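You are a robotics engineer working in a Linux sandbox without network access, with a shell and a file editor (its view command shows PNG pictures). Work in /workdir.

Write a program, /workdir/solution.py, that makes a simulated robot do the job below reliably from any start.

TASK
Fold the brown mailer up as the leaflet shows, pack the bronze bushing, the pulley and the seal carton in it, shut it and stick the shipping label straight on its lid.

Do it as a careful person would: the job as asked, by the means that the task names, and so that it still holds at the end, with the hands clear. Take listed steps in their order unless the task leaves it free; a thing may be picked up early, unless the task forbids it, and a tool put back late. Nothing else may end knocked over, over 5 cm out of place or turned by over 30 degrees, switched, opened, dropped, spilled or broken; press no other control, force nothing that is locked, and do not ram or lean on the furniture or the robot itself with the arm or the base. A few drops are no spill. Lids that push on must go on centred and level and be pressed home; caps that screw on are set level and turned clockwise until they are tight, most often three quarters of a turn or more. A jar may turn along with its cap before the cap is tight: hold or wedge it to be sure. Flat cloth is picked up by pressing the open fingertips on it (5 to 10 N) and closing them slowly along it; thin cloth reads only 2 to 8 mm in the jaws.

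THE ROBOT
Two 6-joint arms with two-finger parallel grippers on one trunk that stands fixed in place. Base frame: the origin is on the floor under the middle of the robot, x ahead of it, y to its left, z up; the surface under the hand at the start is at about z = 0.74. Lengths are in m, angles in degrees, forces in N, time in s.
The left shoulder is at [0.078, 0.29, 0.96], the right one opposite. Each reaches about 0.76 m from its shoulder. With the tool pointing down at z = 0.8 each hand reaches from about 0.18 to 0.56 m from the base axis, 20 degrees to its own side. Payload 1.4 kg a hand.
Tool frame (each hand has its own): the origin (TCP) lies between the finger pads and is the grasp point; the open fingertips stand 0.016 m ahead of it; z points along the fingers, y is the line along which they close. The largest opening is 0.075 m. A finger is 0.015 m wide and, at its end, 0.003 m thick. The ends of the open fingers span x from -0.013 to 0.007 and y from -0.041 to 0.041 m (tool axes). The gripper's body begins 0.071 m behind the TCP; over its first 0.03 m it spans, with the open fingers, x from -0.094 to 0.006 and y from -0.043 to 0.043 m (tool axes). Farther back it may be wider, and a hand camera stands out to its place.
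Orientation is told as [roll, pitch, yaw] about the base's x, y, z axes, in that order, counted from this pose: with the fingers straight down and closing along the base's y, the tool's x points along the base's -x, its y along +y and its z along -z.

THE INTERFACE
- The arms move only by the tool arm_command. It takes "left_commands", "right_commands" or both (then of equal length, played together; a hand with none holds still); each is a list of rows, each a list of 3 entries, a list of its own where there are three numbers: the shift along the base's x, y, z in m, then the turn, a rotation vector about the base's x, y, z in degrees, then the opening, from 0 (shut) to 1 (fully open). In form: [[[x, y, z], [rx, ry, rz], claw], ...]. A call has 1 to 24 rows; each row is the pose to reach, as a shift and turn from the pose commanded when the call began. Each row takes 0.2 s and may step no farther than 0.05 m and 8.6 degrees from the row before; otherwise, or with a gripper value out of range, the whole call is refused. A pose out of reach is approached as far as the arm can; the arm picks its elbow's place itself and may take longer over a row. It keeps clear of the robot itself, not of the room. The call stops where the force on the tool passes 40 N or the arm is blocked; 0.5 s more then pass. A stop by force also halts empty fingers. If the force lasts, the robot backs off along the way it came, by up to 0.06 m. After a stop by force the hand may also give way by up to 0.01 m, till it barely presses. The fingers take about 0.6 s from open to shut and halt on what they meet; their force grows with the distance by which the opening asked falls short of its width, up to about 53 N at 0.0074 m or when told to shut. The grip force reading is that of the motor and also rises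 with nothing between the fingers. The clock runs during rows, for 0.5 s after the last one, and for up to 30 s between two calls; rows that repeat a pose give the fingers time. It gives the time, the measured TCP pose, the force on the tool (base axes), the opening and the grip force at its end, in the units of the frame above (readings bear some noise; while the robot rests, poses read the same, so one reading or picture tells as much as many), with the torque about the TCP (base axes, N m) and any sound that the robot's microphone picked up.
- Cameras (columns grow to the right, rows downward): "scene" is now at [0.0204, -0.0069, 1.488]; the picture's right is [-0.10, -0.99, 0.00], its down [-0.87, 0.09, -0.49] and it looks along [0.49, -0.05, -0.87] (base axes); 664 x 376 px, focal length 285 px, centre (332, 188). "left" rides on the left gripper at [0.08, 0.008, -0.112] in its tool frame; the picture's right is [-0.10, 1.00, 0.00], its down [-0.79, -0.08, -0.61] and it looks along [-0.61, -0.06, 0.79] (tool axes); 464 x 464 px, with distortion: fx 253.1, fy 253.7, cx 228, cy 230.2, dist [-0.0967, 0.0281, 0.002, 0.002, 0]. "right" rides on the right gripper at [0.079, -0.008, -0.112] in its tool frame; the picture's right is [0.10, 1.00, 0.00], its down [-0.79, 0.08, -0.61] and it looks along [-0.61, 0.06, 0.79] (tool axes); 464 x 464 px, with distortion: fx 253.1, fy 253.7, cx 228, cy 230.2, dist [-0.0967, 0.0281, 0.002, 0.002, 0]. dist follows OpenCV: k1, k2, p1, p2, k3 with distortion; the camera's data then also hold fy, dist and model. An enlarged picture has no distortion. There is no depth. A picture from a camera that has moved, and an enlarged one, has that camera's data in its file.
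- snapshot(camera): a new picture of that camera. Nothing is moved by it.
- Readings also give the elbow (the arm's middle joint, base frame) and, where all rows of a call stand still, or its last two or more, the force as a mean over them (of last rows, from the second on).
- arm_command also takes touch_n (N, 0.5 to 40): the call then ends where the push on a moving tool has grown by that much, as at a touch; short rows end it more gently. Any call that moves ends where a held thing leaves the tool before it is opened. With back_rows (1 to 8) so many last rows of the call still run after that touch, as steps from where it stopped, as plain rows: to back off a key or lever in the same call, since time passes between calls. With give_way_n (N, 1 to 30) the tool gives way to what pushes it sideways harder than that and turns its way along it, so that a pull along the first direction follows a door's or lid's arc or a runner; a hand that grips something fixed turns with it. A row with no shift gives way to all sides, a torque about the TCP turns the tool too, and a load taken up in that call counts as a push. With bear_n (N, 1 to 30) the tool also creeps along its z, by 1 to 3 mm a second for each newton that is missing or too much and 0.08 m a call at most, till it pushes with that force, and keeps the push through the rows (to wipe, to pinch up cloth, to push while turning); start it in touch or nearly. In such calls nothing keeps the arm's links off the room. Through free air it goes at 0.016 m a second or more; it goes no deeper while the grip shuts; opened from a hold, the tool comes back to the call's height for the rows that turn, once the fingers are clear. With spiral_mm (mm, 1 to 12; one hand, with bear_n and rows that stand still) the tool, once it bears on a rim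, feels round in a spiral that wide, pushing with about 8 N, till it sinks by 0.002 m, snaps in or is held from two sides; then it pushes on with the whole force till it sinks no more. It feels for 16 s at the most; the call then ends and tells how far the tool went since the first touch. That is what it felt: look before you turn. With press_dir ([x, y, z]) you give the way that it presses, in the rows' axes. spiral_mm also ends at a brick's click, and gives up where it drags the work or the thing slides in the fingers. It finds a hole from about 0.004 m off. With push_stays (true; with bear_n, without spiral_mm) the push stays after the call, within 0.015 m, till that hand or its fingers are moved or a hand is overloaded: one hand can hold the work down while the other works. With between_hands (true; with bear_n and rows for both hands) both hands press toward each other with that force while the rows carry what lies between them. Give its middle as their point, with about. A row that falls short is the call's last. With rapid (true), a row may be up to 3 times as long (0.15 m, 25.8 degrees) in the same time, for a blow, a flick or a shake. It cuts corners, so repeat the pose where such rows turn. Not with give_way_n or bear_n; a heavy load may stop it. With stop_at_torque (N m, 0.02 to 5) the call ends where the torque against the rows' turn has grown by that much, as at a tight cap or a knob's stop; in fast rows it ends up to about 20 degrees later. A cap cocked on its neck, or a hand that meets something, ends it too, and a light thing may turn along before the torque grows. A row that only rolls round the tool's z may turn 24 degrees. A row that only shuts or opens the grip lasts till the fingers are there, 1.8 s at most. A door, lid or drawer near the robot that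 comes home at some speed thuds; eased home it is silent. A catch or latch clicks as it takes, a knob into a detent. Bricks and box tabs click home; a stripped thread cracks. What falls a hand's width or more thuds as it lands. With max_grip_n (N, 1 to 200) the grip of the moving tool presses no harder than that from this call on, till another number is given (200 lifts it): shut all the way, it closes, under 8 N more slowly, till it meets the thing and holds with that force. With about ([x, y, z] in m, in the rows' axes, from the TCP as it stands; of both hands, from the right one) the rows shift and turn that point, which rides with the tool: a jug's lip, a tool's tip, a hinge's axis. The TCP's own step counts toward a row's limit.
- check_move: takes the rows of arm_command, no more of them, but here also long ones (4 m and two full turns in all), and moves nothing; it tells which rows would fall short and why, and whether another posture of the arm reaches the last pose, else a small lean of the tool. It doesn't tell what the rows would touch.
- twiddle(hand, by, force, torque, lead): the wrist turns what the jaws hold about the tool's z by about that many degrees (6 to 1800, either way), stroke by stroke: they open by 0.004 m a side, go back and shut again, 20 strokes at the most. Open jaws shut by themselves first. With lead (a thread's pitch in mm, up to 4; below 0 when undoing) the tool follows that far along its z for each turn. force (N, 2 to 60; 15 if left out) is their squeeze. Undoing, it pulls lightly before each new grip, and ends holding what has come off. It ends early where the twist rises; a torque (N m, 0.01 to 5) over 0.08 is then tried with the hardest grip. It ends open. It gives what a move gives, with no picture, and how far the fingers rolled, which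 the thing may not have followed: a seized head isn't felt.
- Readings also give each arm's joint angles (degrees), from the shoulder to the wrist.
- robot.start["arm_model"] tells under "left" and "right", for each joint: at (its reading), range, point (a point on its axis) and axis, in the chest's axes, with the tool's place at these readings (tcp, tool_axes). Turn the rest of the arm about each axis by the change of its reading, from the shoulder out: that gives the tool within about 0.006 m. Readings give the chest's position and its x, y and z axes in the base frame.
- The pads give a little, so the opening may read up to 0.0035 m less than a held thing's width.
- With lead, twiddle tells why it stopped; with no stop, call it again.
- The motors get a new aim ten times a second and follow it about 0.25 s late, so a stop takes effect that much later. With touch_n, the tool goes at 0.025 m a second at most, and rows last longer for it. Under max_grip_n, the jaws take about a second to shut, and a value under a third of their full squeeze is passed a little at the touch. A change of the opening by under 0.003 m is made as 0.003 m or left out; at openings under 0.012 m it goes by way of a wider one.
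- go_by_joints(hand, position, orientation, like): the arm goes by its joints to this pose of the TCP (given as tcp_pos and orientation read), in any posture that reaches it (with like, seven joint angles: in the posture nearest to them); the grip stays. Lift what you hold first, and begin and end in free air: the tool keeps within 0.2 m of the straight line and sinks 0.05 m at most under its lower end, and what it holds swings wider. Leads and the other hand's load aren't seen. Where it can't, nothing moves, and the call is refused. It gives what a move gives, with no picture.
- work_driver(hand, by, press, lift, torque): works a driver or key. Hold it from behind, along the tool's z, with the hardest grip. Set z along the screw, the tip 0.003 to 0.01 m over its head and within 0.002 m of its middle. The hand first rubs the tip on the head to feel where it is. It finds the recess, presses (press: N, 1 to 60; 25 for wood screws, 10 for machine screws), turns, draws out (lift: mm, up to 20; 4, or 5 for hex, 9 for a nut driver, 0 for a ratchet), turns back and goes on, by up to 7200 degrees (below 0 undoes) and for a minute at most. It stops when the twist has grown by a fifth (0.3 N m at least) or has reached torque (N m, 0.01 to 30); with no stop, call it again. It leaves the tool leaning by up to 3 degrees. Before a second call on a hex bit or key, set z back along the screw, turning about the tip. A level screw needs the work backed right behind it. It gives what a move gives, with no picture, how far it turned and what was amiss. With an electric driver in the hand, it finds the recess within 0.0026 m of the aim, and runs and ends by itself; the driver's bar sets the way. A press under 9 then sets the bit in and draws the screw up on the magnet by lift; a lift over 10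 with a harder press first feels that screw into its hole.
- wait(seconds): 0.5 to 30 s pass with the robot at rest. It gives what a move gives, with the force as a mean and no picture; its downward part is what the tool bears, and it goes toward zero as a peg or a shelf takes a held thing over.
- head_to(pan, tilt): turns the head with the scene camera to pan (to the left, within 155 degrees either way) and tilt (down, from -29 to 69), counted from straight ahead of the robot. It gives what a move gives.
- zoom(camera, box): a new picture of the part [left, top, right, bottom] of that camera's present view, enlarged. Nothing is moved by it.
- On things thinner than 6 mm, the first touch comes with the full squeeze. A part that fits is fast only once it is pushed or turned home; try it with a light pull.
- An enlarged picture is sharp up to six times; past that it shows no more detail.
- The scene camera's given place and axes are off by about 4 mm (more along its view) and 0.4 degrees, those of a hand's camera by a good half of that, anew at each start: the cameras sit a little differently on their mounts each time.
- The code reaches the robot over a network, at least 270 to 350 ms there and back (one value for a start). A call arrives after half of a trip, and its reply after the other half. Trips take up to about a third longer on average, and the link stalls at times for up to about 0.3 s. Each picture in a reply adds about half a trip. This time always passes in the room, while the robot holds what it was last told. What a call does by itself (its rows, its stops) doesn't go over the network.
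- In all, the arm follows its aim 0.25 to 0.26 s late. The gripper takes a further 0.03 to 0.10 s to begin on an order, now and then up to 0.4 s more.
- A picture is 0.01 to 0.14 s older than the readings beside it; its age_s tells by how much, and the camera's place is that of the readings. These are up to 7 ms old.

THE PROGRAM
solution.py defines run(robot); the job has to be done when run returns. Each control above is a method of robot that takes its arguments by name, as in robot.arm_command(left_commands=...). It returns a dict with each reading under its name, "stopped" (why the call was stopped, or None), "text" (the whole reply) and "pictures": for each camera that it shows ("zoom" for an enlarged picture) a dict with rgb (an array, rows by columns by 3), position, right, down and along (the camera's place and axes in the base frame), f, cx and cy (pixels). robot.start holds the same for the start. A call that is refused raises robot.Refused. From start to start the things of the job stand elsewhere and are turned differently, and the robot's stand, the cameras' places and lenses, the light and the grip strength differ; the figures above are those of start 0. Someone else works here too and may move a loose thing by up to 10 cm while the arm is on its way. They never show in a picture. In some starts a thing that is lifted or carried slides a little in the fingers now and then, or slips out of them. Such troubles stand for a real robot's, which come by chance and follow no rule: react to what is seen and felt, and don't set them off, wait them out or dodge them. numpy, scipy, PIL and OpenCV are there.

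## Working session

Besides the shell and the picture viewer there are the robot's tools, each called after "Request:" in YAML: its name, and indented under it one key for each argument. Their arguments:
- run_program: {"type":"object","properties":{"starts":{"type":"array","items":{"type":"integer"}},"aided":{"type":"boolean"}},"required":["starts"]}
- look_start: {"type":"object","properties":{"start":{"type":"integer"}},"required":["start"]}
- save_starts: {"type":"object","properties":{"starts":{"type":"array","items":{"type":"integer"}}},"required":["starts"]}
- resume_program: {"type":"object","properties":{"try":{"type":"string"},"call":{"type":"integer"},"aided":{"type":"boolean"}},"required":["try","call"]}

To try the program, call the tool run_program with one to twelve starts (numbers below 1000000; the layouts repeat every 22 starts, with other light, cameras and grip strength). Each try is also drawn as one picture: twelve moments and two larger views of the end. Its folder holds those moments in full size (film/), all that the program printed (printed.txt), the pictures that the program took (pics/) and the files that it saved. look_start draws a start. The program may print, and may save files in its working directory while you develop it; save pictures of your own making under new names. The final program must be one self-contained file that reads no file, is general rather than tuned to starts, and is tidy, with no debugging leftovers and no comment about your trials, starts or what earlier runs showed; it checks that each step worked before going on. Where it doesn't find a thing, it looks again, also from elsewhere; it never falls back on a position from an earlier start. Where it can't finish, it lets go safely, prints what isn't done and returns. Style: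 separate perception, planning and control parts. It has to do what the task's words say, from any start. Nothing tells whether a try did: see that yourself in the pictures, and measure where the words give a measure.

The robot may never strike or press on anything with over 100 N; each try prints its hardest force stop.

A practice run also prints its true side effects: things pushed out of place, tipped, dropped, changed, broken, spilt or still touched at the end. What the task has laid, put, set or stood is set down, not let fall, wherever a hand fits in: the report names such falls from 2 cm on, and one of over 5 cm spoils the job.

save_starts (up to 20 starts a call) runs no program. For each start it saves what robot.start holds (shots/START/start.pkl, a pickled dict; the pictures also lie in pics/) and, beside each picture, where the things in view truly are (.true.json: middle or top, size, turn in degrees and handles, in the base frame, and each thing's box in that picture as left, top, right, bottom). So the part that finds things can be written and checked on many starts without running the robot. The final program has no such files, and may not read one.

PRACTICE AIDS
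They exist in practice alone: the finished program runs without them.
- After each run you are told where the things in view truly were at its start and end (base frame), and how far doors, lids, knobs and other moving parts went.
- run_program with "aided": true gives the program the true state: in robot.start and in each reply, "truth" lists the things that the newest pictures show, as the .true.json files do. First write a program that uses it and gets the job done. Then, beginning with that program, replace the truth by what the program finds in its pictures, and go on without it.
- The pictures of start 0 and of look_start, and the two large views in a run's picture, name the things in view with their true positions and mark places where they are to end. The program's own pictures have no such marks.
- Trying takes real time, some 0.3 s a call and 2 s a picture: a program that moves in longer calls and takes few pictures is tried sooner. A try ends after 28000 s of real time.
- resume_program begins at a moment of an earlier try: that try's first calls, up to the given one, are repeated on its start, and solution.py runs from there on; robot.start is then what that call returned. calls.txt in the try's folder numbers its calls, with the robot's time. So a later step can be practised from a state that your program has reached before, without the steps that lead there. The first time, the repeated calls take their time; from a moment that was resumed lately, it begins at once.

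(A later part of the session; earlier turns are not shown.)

```bash
cd /workdir && ls -la . src dev tmp | head -120
```

```text
.:
total 56
drwxr-xr-x  9 agent agent  4096 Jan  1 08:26 .
drwxr-xr-x 22 root  root   4096 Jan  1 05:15 ..
drwxr-xr-x  2 agent agent  4096 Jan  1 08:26 dev
drwxr-xr-x  2 agent agent  4096 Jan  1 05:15 pics
drwxr-xr-x 24 agent agent  4096 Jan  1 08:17 runs
drwxr-xr-x 24 agent agent  4096 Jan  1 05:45 shots
-rw-r--r--  1 agent agent 12775 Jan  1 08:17 solution.py
drwxr-xr-x  2 agent agent  4096 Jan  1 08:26 src
drwxr-xr-x  3 agent agent  4096 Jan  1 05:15 start0
drwxr-xr-x  2 agent agent  4096 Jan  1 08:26 tmp

dev:
total 124
drwxr-xr-x 2 agent agent 4096 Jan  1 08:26 .
drwxr-xr-x 9 agent agent 4096 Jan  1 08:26 ..
-rw-r--r-- 1 agent agent 3125 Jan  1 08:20 cal.py
-rw-r--r-- 1 agent agent 1394 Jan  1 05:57 cal2.py
-rw-r--r-- 1 agent agent 1821 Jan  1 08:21 cal3.py
-rw-r--r-- 1 agent agent 2101 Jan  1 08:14 dry.py
-rw-r--r-- 1 agent agent 1270 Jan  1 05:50 e1.py
-rw-r--r-- 1 agent agent 2208 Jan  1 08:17 e10.py
-rw-r--r-- 1 agent agent 1379 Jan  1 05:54 e2.py
-rw-r--r-- 1 agent agent 1749 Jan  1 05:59 e3.py
-rw-r--r-- 1 agent agent 1272 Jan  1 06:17 e4.py
-rw-r--r-- 1 agent agent 1384 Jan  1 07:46 e5.py
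-rw-r--r-- 1 agent agent 1456 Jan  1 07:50 e6.py
-rw-r--r-- 1 agent agent 1126 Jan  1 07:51 e7.py
-rw-r--r-- 1 agent agent 1113 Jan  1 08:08 e8.py
-rw-r--r-- 1 agent agent  385 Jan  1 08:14 e9.py
-rw-r--r-- 1 agent agent 1008 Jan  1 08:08 geo.py
-rw-r--r-- 1 agent agent 1379 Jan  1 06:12 gview.py
-rw-r--r-- 1 agent agent 1967 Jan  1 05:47 kin.py
-rw-r--r-- 1 agent agent 8331 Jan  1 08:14 lab.py
-rw-r--r-- 1 agent agent 1538 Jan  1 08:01 lay.py
-rw-r--r-- 1 agent agent  377 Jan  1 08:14 mk.py
-rwxr-xr-x 1 agent agent   64 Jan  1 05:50 mk.sh
-rw-r--r-- 1 agent agent 3043 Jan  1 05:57 model.py
-rw-r--r-- 1 agent agent 1172 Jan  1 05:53 mont.py
-rw-r--r-- 1 agent agent  869 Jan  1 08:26 off.py
-rwxr-xr-x 1 agent agent  171 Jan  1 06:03 out.sh
-rw-r--r-- 1 agent agent  789 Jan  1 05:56 rect.py
-rw-r--r-- 1 agent agent 2236 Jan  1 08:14 steps.py

src:
total 48
drwxr-xr-x 2 agent agent  4096 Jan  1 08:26 .
drwxr-xr-x 9 agent agent  4096 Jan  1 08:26 ..
-rw-r--r-- 1 agent agent  8502 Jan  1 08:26 10_base.py
-rw-r--r-- 1 agent agent  5360 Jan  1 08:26 20_arm.py
-rw-r--r-- 1 agent agent  6017 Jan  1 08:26 30_belief.py
-rw-r--r-- 1 agent agent 10409 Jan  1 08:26 35_edges.py

tmp:
total 11572
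drwxr-xr-x 2 agent agent    4096 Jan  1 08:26 .
drwxr-xr-x 9 agent agent    4096 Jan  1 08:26 ..
-rw-r--r-- 1 agent agent 1739084 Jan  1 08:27 a.png
-rw-r--r-- 1 agent agent    5885 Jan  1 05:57 cal_007.pkl
-rw-r--r-- 1 agent agent    9145 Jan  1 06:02 cal_008.pkl
-rw-r--r-- 1 agent agent   13789 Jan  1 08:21 cal_022_start13.pkl
-rw-r--r-- 1 agent agent    4337 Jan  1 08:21 cal_022_start13.txt
-rw-r--r-- 1 agent agent   15949 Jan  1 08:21 cal_022_start14.pkl
-rw-r--r-- 1 agent agent    5079 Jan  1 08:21 cal_022_start14.txt
-rw-r--r-- 1 agent agent    6241 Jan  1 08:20 cal_022_start8.pkl
-rw-r--r-- 1 agent agent    1991 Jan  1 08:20 cal_022_start8.txt
-rw-r--r-- 1 agent agent    7379 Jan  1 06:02 cal_x.pkl
-rw-r--r-- 1 agent agent    1110 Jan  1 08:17 col.py
-rw-r--r-- 1 agent agent    1125 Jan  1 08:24 fr.py
-rw-r--r-- 1 agent agent     527 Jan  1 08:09 g.py
-rw-r--r-- 1 agent agent       0 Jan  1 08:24 log.txt
-rw-r--r-- 1 agent agent 2315546 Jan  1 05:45 m0.png
-rw-r--r-- 1 agent agent 2272376 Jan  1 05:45 m12.png
-rw-r--r-- 1 agent agent 1551641 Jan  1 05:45 m18.png
-rw-r--r-- 1 agent agent 2243803 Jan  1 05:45 m6.png
-rw-r--r-- 1 agent agent 1603080 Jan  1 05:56 rect.png
-rw-r--r-- 1 agent agent    1131 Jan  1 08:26 t1.py
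```

```bash
cd /workdir && cat src/10_base.py src/20_arm.py
```

```text
"""Fold the mailer, pack it, shut it and label it."""
import cv2
import numpy as np
from scipy.ndimage import map_coordinates
from scipy.optimize import minimize
from scipy.spatial.transform import Rotation

# ======================================================================================
# Geometry
# ======================================================================================

DEG = np.pi / 180
MM = 1e-3
TABLE_Z = 0.74
UP = np.array([0.0, 0.0, 1.0])
HANDS = ("left", "right")


class Failure(Exception):
    """A step of the job could not be done."""


def sin(degrees):
    return np.sin(degrees * DEG)


def cos(degrees):
    return np.cos(degrees * DEG)


def wrap(degrees):
    return (degrees + 180) % 360 - 180


def unit(vector):
    vector = np.array(vector, float)
    return vector / np.linalg.norm(vector)


def exp_rot(rotation_vector):
    return cv2.Rodrigues(np.array(rotation_vector, float))[0]


def log_rot(matrix):
    return Rotation.from_matrix(matrix).as_rotvec()


def turn(axis, degrees):
    return exp_rot(unit(axis) * degrees * DEG)


def tool_axes(along, camera_side):
    """Axes of a tool whose fingers point along one direction, its camera toward another."""
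    z = unit(along)
    x = unit(np.array(camera_side, float) - z * (z @ camera_side))
    return np.column_stack([x, np.cross(z, x), z])


def other(hand):
    return "right" if hand == "left" else "left"


# ======================================================================================
# The mailer: flat panels joined by creases
#
# Its own frame lies under the middle of the bottom: X to the right, Y toward the lid.
# ======================================================================================

CARD = 2.8 * MM
BOTTOM_X, BOTTOM_Y = 93.2, 51.7  # half sizes of the bottom, crease to crease, in mm


class Panel:
    def __init__(self, parent, pivot, axis, outline, mirror=(1, 1), slots=()):
        scale = np.array(mirror) * MM
        self.parent = parent
        self.pivot = np.r_[pivot * scale, CARD / 2]
        self.axis = np.array([axis[0] * mirror[1], axis[1] * mirror[0], 0.0])
        self.outline = np.array(outline) * scale
        self.slots = [np.array(slot) * scale for slot in slots]
        hull = cv2.convexHull((self.outline / MM).astype(np.float32))[:, 0] * MM
        self.hull_normals = outward_normals(hull)
        self.hull_offsets = (self.hull_normals * hull).sum(1)

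    def depth_inside(self, points):
        """How far points of the flat blank lie inside this panel (negative outside)."""
        return (self.hull_offsets - points @ self.hull_normals.T).min(-1)


def outward_normals(polygon):
    sides = np.roll(polygon, -1, 0) - polygon
    normals = sides[:, ::-1] * [1, -1] / np.linalg.norm(sides, axis=1)[:, None]
    return normals * np.sign((normals * (polygon - polygon.mean(0))).sum())


def symmetric(half, mirror=(-1, 1)):
    return list(half) + [(x * mirror[0], y * mirror[1]) for x, y in half[::-1]]


def make_panels():
    slots = [[(s * x, y) for x, y in symmetric([(85, 10.8), (89.7, 10.8)], (1, -1))] for s in (1, -1)]
    wall = [(91.2, 51.7), (91.2, 114.6)]
    notch = [(11, 114.6), (9.5, 109.1), (5.5, 105.1)]
    tuck = [(78, 214.2), (78, 249), (75, 260), (67, 268.5), (56, 271.8)]
    ear = [(90, 55), (134.5, 55), (138.3, 59), (138.3, 97), (114, 111.3), (90, 113.3)]
    wing = [(82, 117.7), (94, 119.5), (107, 127), (120.5, 138.7), (136.7, 159.5), (136.7, 189.5), (82, 208.6)]
    outer = symmetric([(93.2, 51.7), (99, 53.3), (157.7, 53.3)], (1, -1))
    top = symmetric([(156.3, 49.2), (163, 49.2)], (1, -1))
    inner = symmetric([(163, 49.2), (225.6, 46.2)], (1, -1))
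    along_x, along_y = (1, 0), (0, -1)
    panels = {
        "bottom": Panel(None, (0, 0), along_x, symmetric([(93.2, -51.7), (93.2, 51.7)]), slots=slots),
        "front wall": Panel("bottom", (0, 51.7), along_x, symmetric(wall + notch), (1, -1)),
        "back wall": Panel("bottom", (0, 51.7), along_x, symmetric(wall)),
        "lid": Panel("back wall", (0, 114.6), along_x, symmetric([(83.3, 114.6), (83.3, 215.3)])),
        "tuck flap": Panel("lid", (0, 214.2), along_x, symmetric(tuck)),
    }
    for side, s in (("left", -1), ("right", 1)):
        panels[side + " front ear"] = Panel("front wall", (90, 0), along_y, ear, (s, -1))
        panels[side + " back ear"] = Panel("back wall", (90, 0), along_y, ear, (s, 1))
        panels[side + " outer wall"] = Panel("bottom", (93.2, 0), along_y, outer, (s, 1))
        panels[side + " wall top"] = Panel(side + " outer wall", (156.3, 0), along_y, top, (s, 1))
        panels[side + " inner wall"] = Panel(side + " wall top", (163, 0), along_y, inner, (s, 1))
        panels[side + " lid wing"] = Panel("lid", (82, 0), along_y, wing, (s, 1))
    return panels


PANELS = make_panels()
NAMES = list(PANELS)
CREASES = NAMES[1:]


def lineage(name):
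    """The creases that move a panel."""
    return [] if name == "bottom" else lineage(PANELS[name].parent) + [name]


MOVED_BY = np.array([[crease in lineage(name) for crease in CREASES] for name in NAMES], float)


def sample_cut_edges(step=4 * MM):
    """Points on the cut edges of the flat blank: panel numbers, places, outward normals."""
    samples = []
    for number, (name, panel) in enumerate(PANELS.items()):
        joined = [p for n, p in PANELS.items() if p.parent == name or n == panel.parent]
        for polygon, sign in [(panel.outline, 1)] + [(slot, -1) for slot in panel.slots]:
            normals = sign * outward_normals(polygon)
            for a, b, normal in zip(polygon, np.roll(polygon, -1, 0), normals):
                count = int(np.linalg.norm(b - a) / step)
                for point in a + np.outer((np.arange(count) + 0.5) / max(count, 1), b - a):
                    if sign < 0 or all(p.depth_inside(point + normal * MM) < -0.3 * MM for p in joined):
                        samples.append((number, np.r_[point, CARD / 2], np.r_[normal, 0]))
    return [np.array(column) for column in zip(*samples)]


EDGE_PANEL, EDGE_POINT, EDGE_NORMAL = sample_cut_edges()


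class Mailer:
    """The mailer at one place with given fold angles."""

    def __init__(self, placement, angles):
        self.origin = np.array(placement[:3], float)
        self.yaw = wrap(placement[5] / DEG)
        self.axes = turn(UP, self.yaw)
        self.angles = dict(zip(CREASES, np.array(angles) / DEG))
        frames = {"bottom": (self.axes @ exp_rot([*placement[3:5], 0]), self.origin)}
        for name, angle in zip(CREASES, angles):
            panel = PANELS[name]
            rotation, shift = frames[panel.parent]
            fold = exp_rot(panel.axis * angle)
            frames[name] = (rotation @ fold, rotation @ (panel.pivot - fold @ panel.pivot) + shift)
        self.frames = frames
        self.rotations = np.array([frames[name][0] for name in NAMES])
        self.shifts = np.array([frames[name][1] for name in NAMES])

    def at(self, x, y, z):
        """A place given in mm in the mailer's frame."""
        return self.origin + self.axes @ [x * MM, y * MM, z * MM]

    def way(self, x, y, z):
        """A direction given in the mailer's frame."""
        return self.axes @ np.array([x, y, z], float)

    def tool(self, wrist_side, camera_side):
        """Axes of a tool whose wrist and camera lie in these directions from its fingertips."""
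        return tool_axes(-self.way(*wrist_side), self.way(*camera_side))

    def on_panel(self, name, x, y, z=0.0):
        """Where a place of the flat blank (in mm, z from the card's middle) is now."""
        rotation, shift = self.frames[name]
        return rotation @ [x * MM, y * MM, z * MM + CARD / 2] + shift

    def first_hit(self, eye, targets, skip=None):
        """For rays from the eye through the targets: the nearest panel and its distance (1 = target)."""
        nearest, hit = np.full(len(targets), np.inf), np.full(len(targets), -1)
        for number, name in enumerate(NAMES):
            rotation, shift = self.frames[name]
            start, rays = (eye - shift) @ rotation, (targets - eye) @ rotation
            face = CARD if start[2] > CARD / 2 else 0.0
            reach = (face - start[2]) / np.where(np.abs(rays[:, 2]) < 1e-9, 1e-9, rays[:, 2])
            inside = PANELS[name].depth_inside(start[:2] + reach[:, None] * rays[:, :2]) > 0
            closer = inside & (reach > 0) & (reach < nearest) & (number != skip)
            nearest[closer], hit[closer] = reach[closer], number
        return hit, nearest


# ======================================================================================
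# The arms: kinematics, errors of the readings, room taken up
# ======================================================================================

FINGERTIP = np.array([0.0, 0.0, 0.016])
JAW_SPAN = 0.075
HAND_CAMERA = np.array([0.08, 0.0, -0.112])
DOWN = np.diag([-1.0, 1.0, -1.0])
SERVO_STIFFNESS = np.array([80.0, 80.0, 80.0, 10.0, 10.0, 10.0])  # N m per radian
JOINT_FRICTION = np.array([0.2, 1.05, 0.6, 0.4, 0.45, 0.45]) * DEG  # lag of a moving joint

# Balls (x, y, z, radius in mm, tool frame) that fill the hand's body and one finger.
HAND_BALLS = MM * np.array(
    [(x, y, -78, 14) for x in range(-85, 0, 16) for y in (-33, -11, 11, 33)]
    + [(-44, 0, z, 31) for z in (-100, -125, -150, -175)]
    + [(x, 0, -120, 10) for x in (10, 30, 50)]
    + [(80, 0, -118, 20)]
)
FINGER_BALLS = MM * np.array(
    [(1.5, 1.5, 12, 4), (0, 4, 0, 7), (-12, 5, -8, 6), (0, 7, -20, 8), (-25, 7, -20, 7)]
    + [(0, 11, -42, 10), (-25, 11, -42, 10), (-48, 11, -42, 10), (-70, 13, -56, 10), (-88, 13, -58, 8)]
)


class Chain:
    """The six joints of one arm."""

    def __init__(self, hand):
        self.side = 1 if hand == "left" else -1
        y, mirror = 0.3 * self.side, -self.side
        self.base = np.array([0.06, y, TABLE_Z])
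        self.zero = np.radians([0, 0, 90, 90, 90, 0])
        self.limits = np.radians([[-148, 173], [-88, 118], [2, 175], [-88, 88], [2, 178], [-118, 118]])
        self.points = np.array(
            [[0.06, y, 0.919], [0.08, y, 0.96], [0.08, y, 1.224], [0.325, y, 1.284], [0.3645, y, 1.21], [0.325, y, 1.1747]]
        )
        self.axes = np.array([[0, 0, mirror], [0, 1, 0], [0, 1, 0], [0, 1, 0], [-mirror, 0, 0], [0, 0, -mirror]], float)
        self.tcp = np.array([0.281, y, 1.0436])

    def forward(self, joints):
        """TCP, tool axes, and a point and the direction of each joint's axis."""
        rotation, shift, points, axes = np.eye(3), np.zeros(3), [], []
        for point, axis, angle in zip(self.points, self.axes, joints - self.zero):
            points.append(rotation @ point + shift)
            axes.append(rotation @ axis)
            step = exp_rot(axis * angle)
            rotation, shift = rotation @ step, rotation @ (point - step @ point) + shift
        return rotation @ self.tcp + shift, rotation @ DOWN, np.array(points), np.array(axes)

    def tip(self, joints):
        tcp, rotation = self.forward(joints)[:2]
        return tcp + rotation @ FINGERTIP, rotation

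    def solve(self, tip, rotation, seed=None):
        """Joint angles that put the fingertips' middle at a pose, or None."""
        if seed is None:
            reach = tip - 0.19 * rotation[:, 2] - self.base
            seed = np.array([-self.side * np.arctan2(reach[1], reach[0]), 0.7, 1.1, 0.9, np.pi / 2, 0.0])
        joints, target = seed.copy(), tip - rotation @ FINGERTIP
        for _ in range(60):
            tcp, now, points, axes = self.forward(joints)
            error = np.r_[target - tcp, 0.2 * log_rot(rotation @ now.T)]
            if np.linalg.norm(error) < 2e-5:
                return joints
            jacobian = np.vstack([np.cross(axes, tcp - points).T, 0.2 * axes.T])
            step = jacobian.T @ np.linalg.solve(jacobian @ jacobian.T + 2e-5 * np.eye(6), error)
            joints = np.clip(joints + step * min(1, 0.3 / np.abs(step).max()), *self.limits.T)
        return joints if np.linalg.norm(error) < 5e-4 else None

    def margin(self, joints):
        """Degrees left to the nearest joint limit."""
        return min((joints - self.limits[:, 0]).min(), (self.limits[:, 1] - joints).min()) / DEG

    def weight_torques(self, joints):
        tcp, rotation, points, axes = self.forward(joints)
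        centres = [points[1:3].mean(0), points[2:4].mean(0), points[4], points[5], tcp - rotation @ [0.04, 0, 0.09]]
        masses = np.array([1.3, 1.0, 0.45, 0.35, 0.7])
        torques = np.zeros(6)
        for j in range(1, 6):
            lever = masses[j - 1:] @ (np.array(centres[j - 1:]) - points[j])
            torques[j] = 9.81 * (axes[j][1] * lever[0] - axes[j][0] * lever[1])
        return torques

    def push_torques(self, joints, force):
        tcp, rotation, points, axes = self.forward(joints)
        return np.cross(axes, tcp + rotation @ FINGERTIP - points) @ force

    def balls(self, joints, width):
        """Balls (x, y, z, radius) that fill the arm: fingers first, then the hand and the links."""
        tcp, rotation, points, axes = self.forward(joints)
        finger = FINGER_BALLS + [0, width / 2, 0, 0]
        hand = np.vstack([finger, finger * [1, -1, 1, 1], HAND_BALLS])
        parts = [np.c_[hand[:, :3] @ rotation.T + tcp, hand[:, 3]]]
        wrist = points[4] + axes[4] * (axes[4] @ (points[5] - points[4]))
        for a, b, radius, count in (
            (points[4], wrist, 0.04, 3), (points[3], points[4], 0.042, 3),
            (points[2], points[3], 0.045, 8), (points[1], points[2], 0.045, 6),
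        ):
            parts.append(np.c_[np.linspace(a, b, count), np.full(count, radius)])
        return np.vstack(parts)


CHAINS = {hand: Chain(hand) for hand in HANDS}


def gap_between(balls, others):
    distances = np.linalg.norm(balls[:, None, :3] - others[:, :3], axis=2)
    return (distances - balls[:, 3:] - others[:, 3]).min()
```

```bash
cd /workdir && cat src/30_belief.py src/35_edges.py
```

```text
# ======================================================================================
# Perception: one estimate of the mailer, the cameras and the arms' reading errors
# ======================================================================================


class Camera:
    def __init__(self, picture, position, axes):
        self.picture, self.position, self.axes = picture, position, axes
        self.height, self.width = picture["rgb"].shape[:2]

    def project(self, points):
        local = (points - self.position) @ self.axes
        depth = np.maximum(local[..., 2], 1e-3)
        x, y = local[..., 0] / depth, local[..., 1] / depth
        if "dist" in self.picture:
            k1, k2, p1, p2, _ = self.picture["dist"]
            r2 = np.minimum(x * x + y * y, 2.5)
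            gain = 1 + k1 * r2 + k2 * r2 * r2
            x, y = (x * gain + 2 * p1 * x * y + p2 * (r2 + 2 * x * x),
                    y * gain + p1 * (r2 + 2 * y * y) + 2 * p2 * x * y)
        f = self.picture["f"]
        return np.stack([self.picture["cx"] + f * x, self.picture["cy"] + self.picture.get("fy", f) * y], -1)

    def shows(self, pixels, border=3):
        return ((pixels >= border) & (pixels <= [self.width - 1 - border, self.height - 1 - border])).all(-1)

    def moved(self, twist, centre):
        rotation = exp_rot(twist[:3])
        return Camera(self.picture, rotation @ (self.position - centre) + centre + twist[3:], rotation @ self.axes)


class View:
    """A picture with the arms' readings at that moment."""

    def __init__(self, name, picture, joints, widths):
        self.name, self.picture, self.joints, self.widths = name, picture, joints, widths
        self.position = np.array(picture["position"], float)
        axes = np.column_stack([picture["right"], picture["down"], picture["along"]])
        self.axes = Rotation.from_matrix(axes).as_matrix()
        logs = np.log(cv2.GaussianBlur(picture["rgb"].astype(np.float32), (0, 0), 0.6) + 4)
        self.light = logs[..., 1]
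        self.warmth = cv2.GaussianBlur(logs[..., 0] - logs[..., 2], (0, 0), 1.0)
        self.redness = cv2.GaussianBlur(logs[..., 0] - logs[..., 1], (0, 0), 0.8)


def read(image, pixels):
    return map_coordinates(image, [pixels[..., 1], pixels[..., 0]], order=1, mode="nearest")


PLACEMENT, ANGLES, SCENE_MOUNT = slice(0, 6), slice(6, 22), slice(22, 28)
OFFSETS = {"left": slice(28, 34), "right": slice(46, 52)}
FLEX = {"left": slice(34, 40), "right": slice(52, 58)}
HAND_MOUNT = {"left": slice(40, 46), "right": slice(58, 64)}
STATE_SIZE = 64


class Belief:
    """Mean and covariance of the mailer's place and folds, the camera mounts and the joints' errors."""

    def __init__(self):
        self.mean, spread = np.zeros(STATE_SIZE), np.zeros(STATE_SIZE)
        self.mean[2] = TABLE_Z
        spread[PLACEMENT] = [0.01, 0.01, 0.1 * MM, 0.03 * DEG, 0.03 * DEG, 3 * DEG]
        spread[ANGLES] = 0.05 * DEG
        spread[SCENE_MOUNT] = [0.4 * DEG] * 3 + [5 * MM] * 3
        for hand in HANDS:
            spread[OFFSETS[hand]] = 2.5 * DEG
            self.mean[FLEX[hand]] = np.array([0.08, 0.08, 0.08, 0.3, 0.3, 0.3]) * DEG
            spread[FLEX[hand]] = np.array([0.01, 0.08, 0.1, 0.25, 0.2, 0.01]) * DEG
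            spread[HAND_MOUNT[hand]] = [0.25 * DEG] * 3 + [2.5 * MM] * 3
        self.cov = np.diag(spread ** 2)
        self.card_warmth = {}

    def mailer(self, state=None):
        state = self.mean if state is None else state
        return Mailer(state[PLACEMENT], state[ANGLES])

    def loosen(self, index, spread, value=None):
        """Forget what was known of one number."""
        self.cov[index, :] = self.cov[:, index] = 0
        self.cov[index, index] = spread ** 2
        if value is not None:
            self.mean[index] = value

    def expect_place(self, shift, degrees, centre=None, yaw=None):
        for axis in (0, 1):
            self.loosen(axis, shift, None if centre is None else centre[axis])
        self.loosen(5, degrees * DEG, None if yaw is None else yaw * DEG)

    def expect_fold(self, crease, spread, angle=None):
        self.loosen(ANGLES.start + CREASES.index(crease), spread * DEG, None if angle is None else angle * DEG)

    def joint_errors(self, hand, joints, state=None):
        """True joint angles less those read, for an arm that bears only its own weight."""
        state = self.mean if state is None else state
        return state[OFFSETS[hand]] + state[FLEX[hand]] * CHAINS[hand].weight_torques(joints)

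    def camera(self, view, state=None, play=np.zeros(6)):
        """The true camera of a view, and how its turn and shift depend on the state and the joints' play."""
        state = self.mean if state is None else state
        slopes = np.zeros((6, STATE_SIZE))
        if view.name == "scene":
            slopes[:, SCENE_MOUNT] = np.eye(6)
            camera = Camera(view.picture, view.position, view.axes)
            return camera.moved(state[SCENE_MOUNT] + 0.1 * play, view.position), slopes, 0.1 * np.eye(6)
        chain, joints = CHAINS[view.name], view.joints[view.name]
        read_tcp, read_axes = chain.forward(joints)[:2]
        tcp, axes, points, joint_axes = chain.forward(joints + self.joint_errors(view.name, joints, state) + play)
        mount = state[HAND_MOUNT[view.name]]
        position = tcp + axes @ (read_axes.T @ (view.position - read_tcp) + mount[3:])
        by_joint = np.vstack([joint_axes.T, np.cross(joint_axes, position - points).T])
        slopes[:, OFFSETS[view.name]] = by_joint
        slopes[:, FLEX[view.name]] = by_joint * chain.weight_torques(joints)
        slopes[:, HAND_MOUNT[view.name]] = np.kron(np.eye(2), axes)
        return Camera(view.picture, position, axes @ exp_rot(mount[:3]) @ read_axes.T @ view.axes), slopes, by_joint

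    def robot_balls(self, view, state=None):
        return np.vstack([
            CHAINS[hand].balls(view.joints[hand] + self.joint_errors(hand, view.joints[hand], state), view.widths[hand])
            for hand in HANDS
        ])


JOINT_PLAY = np.array([0.12, 0.12, 0.15, 0.2, 0.2, 0.25]) * DEG


def hidden_by_balls(eye, points, balls, margin):
    """Which points have one of the balls in front of them."""
    balls = balls[np.linalg.norm(balls[:, :3] - eye, axis=1) > balls[:, 3] + 0.035]
    rays = points - eye
    lengths = np.linalg.norm(rays, axis=1)[:, None]
    centres = balls[:, :3] - eye
    along = (rays / lengths) @ centres.T
    across = (centres ** 2).sum(1) - along ** 2
    return ((across < (balls[:, 3] + margin) ** 2) & (along > 0) & (along < lengths + balls[:, 3])).any(1)


class Outline:
    """The cut edges of the mailer that a camera should see."""

    def __init__(self, mailer, camera, balls=None):
        rotations = mailer.rotations[EDGE_PANEL]
        points = np.einsum("nij,nj->ni", rotations, EDGE_POINT) + mailer.shifts[EDGE_PANEL]
        outward = np.einsum("nij,nj->ni", rotations, EDGE_NORMAL)
        faces = rotations[:, :, 2]
        to_eye = camera.position - points
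        distances = np.linalg.norm(to_eye, axis=1)
        facing = (faces * to_eye).sum(1) / distances
        points = points + faces * np.sign(facing)[:, None] * CARD / 2
        pixels = camera.project(points)
        keep = camera.shows(pixels, 5) & (np.abs(facing) > 0.12) & ((points - camera.position) @ camera.axes[:, 2] > 0.03)
        keep[keep] = mailer.first_hit(camera.position, (points - outward * MM)[keep], EDGE_PANEL[keep])[1] > 1 - 2 * MM / distances[keep]
        if balls is not None:
            keep[keep] = ~hidden_by_balls(camera.position, points[keep], balls, 2 * MM)
        self.panels, self.points, self.pixels = EDGE_PANEL[keep], points[keep], pixels[keep]
        outward, faces = outward[keep], faces[keep]
        self.outward = outward
        tangents = camera.project(self.points + np.cross(outward, faces) * MM) - self.pixels
        normals = tangents[:, ::-1] * [1, -1] / np.linalg.norm(tangents, axis=1)[:, None]
        inward = camera.project(self.points - outward * MM) - self.pixels
        self.normals = -normals * np.sign((inward * normals).sum(1))[:, None]
        self.scale = camera.picture["f"] / distances[keep]  # pixels per metre
        self.gradients = np.stack(
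            [((camera.project(self.points + step) - self.pixels) * self.normals).sum(1) / MM for step in np.eye(3) * MM], 1
        )

    def slopes(self, mailer, camera, camera_slopes, play_slopes):
        """How far each edge moves outward in the picture with the state and with the joints' play."""
        by_twist = -np.c_[np.cross(self.points - camera.position, self.gradients), self.gradients]
        slopes = by_twist @ camera_slopes
        slopes[:, :3] += self.gradients
        slopes[:, 3:6] += np.cross(self.points - mailer.origin, self.gradients) @ mailer.axes
        for column, name in enumerate(CREASES):
            rotation, shift = mailer.frames[name]
            pivot, axis = rotation @ PANELS[name].pivot + shift, rotation @ PANELS[name].axis
            swing = np.cross(self.points - pivot, self.gradients) @ axis
            slopes[:, ANGLES.start + column] = swing * MOVED_BY[self.panels, column]
        return slopes, by_twist @ play_slopes


def find_edges(view, outline, reach, card_warmth, candidates=3):
    """Offsets (pixels, outward) and strengths of the likeliest card edges near each predicted one."""
    half = 3
    spacing = np.maximum(0.5, reach * outline.scale / 14)[:, None]
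    steps = np.arange(-14 - half, 15 + half)
    pixels = outline.pixels[:, None] + (steps * spacing)[..., None] * outline.normals[:, None]
    sideways = (outline.normals[:, ::-1] * [1, -1] * (1.2 * MM * outline.scale)[:, None])[:, None]
    light, warmth = (
        sum(read(image, pixels + k * sideways) for k in (-1, 0, 1)) / 3 for image in (view.light, view.warmth)
    )
    count = len(steps) - 2 * half
    inside = sum(light[:, k:k + count] for k in range(half)) / half
    outside = sum(light[:, half + 1 + k:half + 1 + k + count] for k in range(half)) / half
    strength = inside - outside
    warm = warmth > card_warmth - 0.22
    strength *= warm[:, :count] & warm[:, -count:]
    peaks = (strength[:, 1:-1] >= strength[:, :-2]) & (strength[:, 1:-1] > strength[:, 2:]) & (strength[:, 1:-1] > 0.08)
    ranked = np.argsort(-np.where(peaks, strength[:, 1:-1], 0), axis=1)[:, :candidates]
    before, at, after = (np.take_along_axis(strength, ranked + k, 1) for k in range(3))
    offsets = (ranked + 1 - 14 + 0.5 * (before - after) / np.minimum(before - 2 * at + after, -1e-6)) * spacing
    found = np.take_along_axis(peaks, ranked, 1)
    return np.where(found, offsets, 1e3), np.where(found, at, 0)


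def fit_edges(belief, views, start=None, reaches=(8, 5, 3, 2)):
    """Fit the mailer's edges to the views. Returns the new mean and covariance and how well each panel matched."""
    size = STATE_SIZE + 6 * len(views)
    prior = np.r_[belief.mean, np.zeros(size - STATE_SIZE)]
    information = np.diag(np.r_[np.zeros(STATE_SIZE), np.tile(JOINT_PLAY ** -2, len(views))])
    information[:STATE_SIZE, :STATE_SIZE] = np.linalg.inv(belief.cov)
    state = prior.copy()
    if start is not None:
        state[:len(start)] = start
    for reach in reaches:
        mailer, blocks = belief.mailer(state), []
        for number, view in enumerate(views):
            play = slice(STATE_SIZE + 6 * number, STATE_SIZE + 6 * number + 6)
            camera, camera_slopes, play_slopes = belief.camera(view, state, state[play])
            outline = Outline(mailer, camera, belief.robot_balls(view, state))
            slopes = np.zeros((len(outline.points), size))
            slopes[:, :STATE_SIZE], slopes[:, play] = outline.slopes(mailer, camera, camera_slopes, play_slopes)
            offsets, strengths = find_edges(view, outline, reach * MM, belief.card_warmth[view.name])
            noise = np.hypot(0.4, 0.3 * MM * outline.scale)
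            blocks.append((slopes, offsets, strengths, noise, reach * MM * outline.scale, outline.panels))
        slopes, offsets, strengths, noise, window, panels = (np.concatenate(part) for part in zip(*blocks))
        step, rows = np.zeros(size), np.arange(len(noise))
        for share in (0.6, 0.45, 0.3, 0.22, 0.16, 0.12):
            width = np.maximum(1.5 * noise, share * window)[:, None]
            misses = offsets - (slopes @ step)[:, None]
            support = np.minimum(strengths / 0.25, 1) / (1 + (misses / width) ** 2) ** 2
            best = support.argmax(1)
            weights = 0.25 * support[rows, best] / np.maximum(noise, 0.5 * width[:, 0]) ** 2
            total = information + (slopes.T * weights) @ slopes
            step = np.linalg.solve(total, information @ (prior - state) + slopes.T @ (weights * offsets[rows, best]))
        state += step
    matched = np.abs(misses[rows, best]) < 2.5 * noise
    matches = {name: (int(matched[panels == n].sum()), int((panels == n).sum())) for n, name in enumerate(NAMES)}
    return state[:STATE_SIZE], np.linalg.inv(total)[:STATE_SIZE, :STATE_SIZE], matches


def match_share(matches, names=NAMES):
    matched, seen = np.sum([matches[name] for name in names], axis=0)
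    return matched / max(seen, 1)


def card_contrast(view):
    """A picture that is 1 on what looks like card, -1 on the table and 0 on what has no warm colour."""
    warm = view.warmth > np.percentile(view.warmth, 85) - 0.33
    warm = cv2.erode(warm.astype(np.uint8), np.ones((3, 3))) > 0
    levels = np.clip(np.exp(view.light[warm]), 0, 255).astype(np.uint8)
    threshold = np.log(cv2.threshold(levels, 0, 255, cv2.THRESH_OTSU)[0] + 1)
    contrast = np.where(warm, np.clip((view.light - threshold) / 0.15, -1, 1), 0).astype(np.float32)
    return contrast, float(np.median(view.warmth[contrast > 0.9]))


def flat_rim():
    """Points and normals of the flat blank's outer rim."""
    beyond = EDGE_POINT[:, :2] + 6 * MM * EDGE_NORMAL[:, :2]
    free = np.all([panel.depth_inside(beyond) < 0 for panel in PANELS.values()], axis=0)
    return EDGE_POINT[free], EDGE_NORMAL[free]


RIM_POINT, RIM_NORMAL = flat_rim()


def search_flat_blank(belief, view):
    """Middle, yaw and score (1 at best) of the flat blank, sought over the whole table."""
    cell, low = 4 * MM, np.array([-0.05, -0.6])
    grid = np.stack(np.meshgrid(np.arange(250), np.arange(300), indexing="ij"), -1) * cell + low
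    camera = belief.camera(view)[0]
    pixels = camera.project(np.dstack([grid, np.full(grid.shape[:2], TABLE_Z + CARD)]))
    contrast, belief.card_warmth[view.name] = card_contrast(view)
    top_view = cv2.GaussianBlur(read(contrast, pixels) * camera.shows(pixels), (0, 0), 1.0).astype(np.float32)
    best = (-1, None, None)
    for yaw in range(-180, 180, 3):
        kernel = np.zeros((151, 151), np.float32)
        for depth, sign in ((-7 * MM, 1), (7 * MM, -1)):
            cells = np.round((RIM_POINT + depth * RIM_NORMAL) @ turn(UP, yaw).T / cell).astype(int) + 75
            np.add.at(kernel, (cells[:, 0], cells[:, 1]), sign / (2 * len(cells)))
        scores = cv2.filter2D(top_view, -1, kernel, borderType=cv2.BORDER_CONSTANT)
        index = np.unravel_index(scores.argmax(), scores.shape)
        if scores[index] > best[0]:
            best = (float(scores[index]), grid[index], yaw)
    return best


def align_hand_view(belief, view):
    """A state under which a hand camera's picture of the flat blank roughly fits."""
    contrast, belief.card_warmth[view.name] = card_contrast(view)
    mailer = belief.mailer()
    camera, slopes, _ = belief.camera(view)
    spread = slopes @ belief.cov @ slopes.T + np.diag([0.2 * DEG] * 3 + [MM] * 3) ** 2
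    root = np.linalg.cholesky(spread)
    points, normals = RIM_POINT @ mailer.axes.T + mailer.origin, RIM_NORMAL @ mailer.axes.T
    error = np.zeros(6)
    for blur, depth in ((10, 15 * MM), (5, 8 * MM), (2, 4 * MM)):
        image = cv2.GaussianBlur(contrast, (0, 0), blur)

        def cost(guess):
            moved = camera.moved(root @ guess, camera.position)
            inner, outer = moved.project(points - depth * normals), moved.project(points + depth * normals)
            seen = moved.shows(inner) & moved.shows(outer)
            return 0.003 * guess @ guess - np.mean((read(image, inner) - read(image, outer)) * seen)

        error = minimize(cost, error, method="BFGS", options=dict(eps=0.02, maxiter=40)).x
    return belief.mean + belief.cov @ slopes.T @ np.linalg.solve(spread, root @ error)
```

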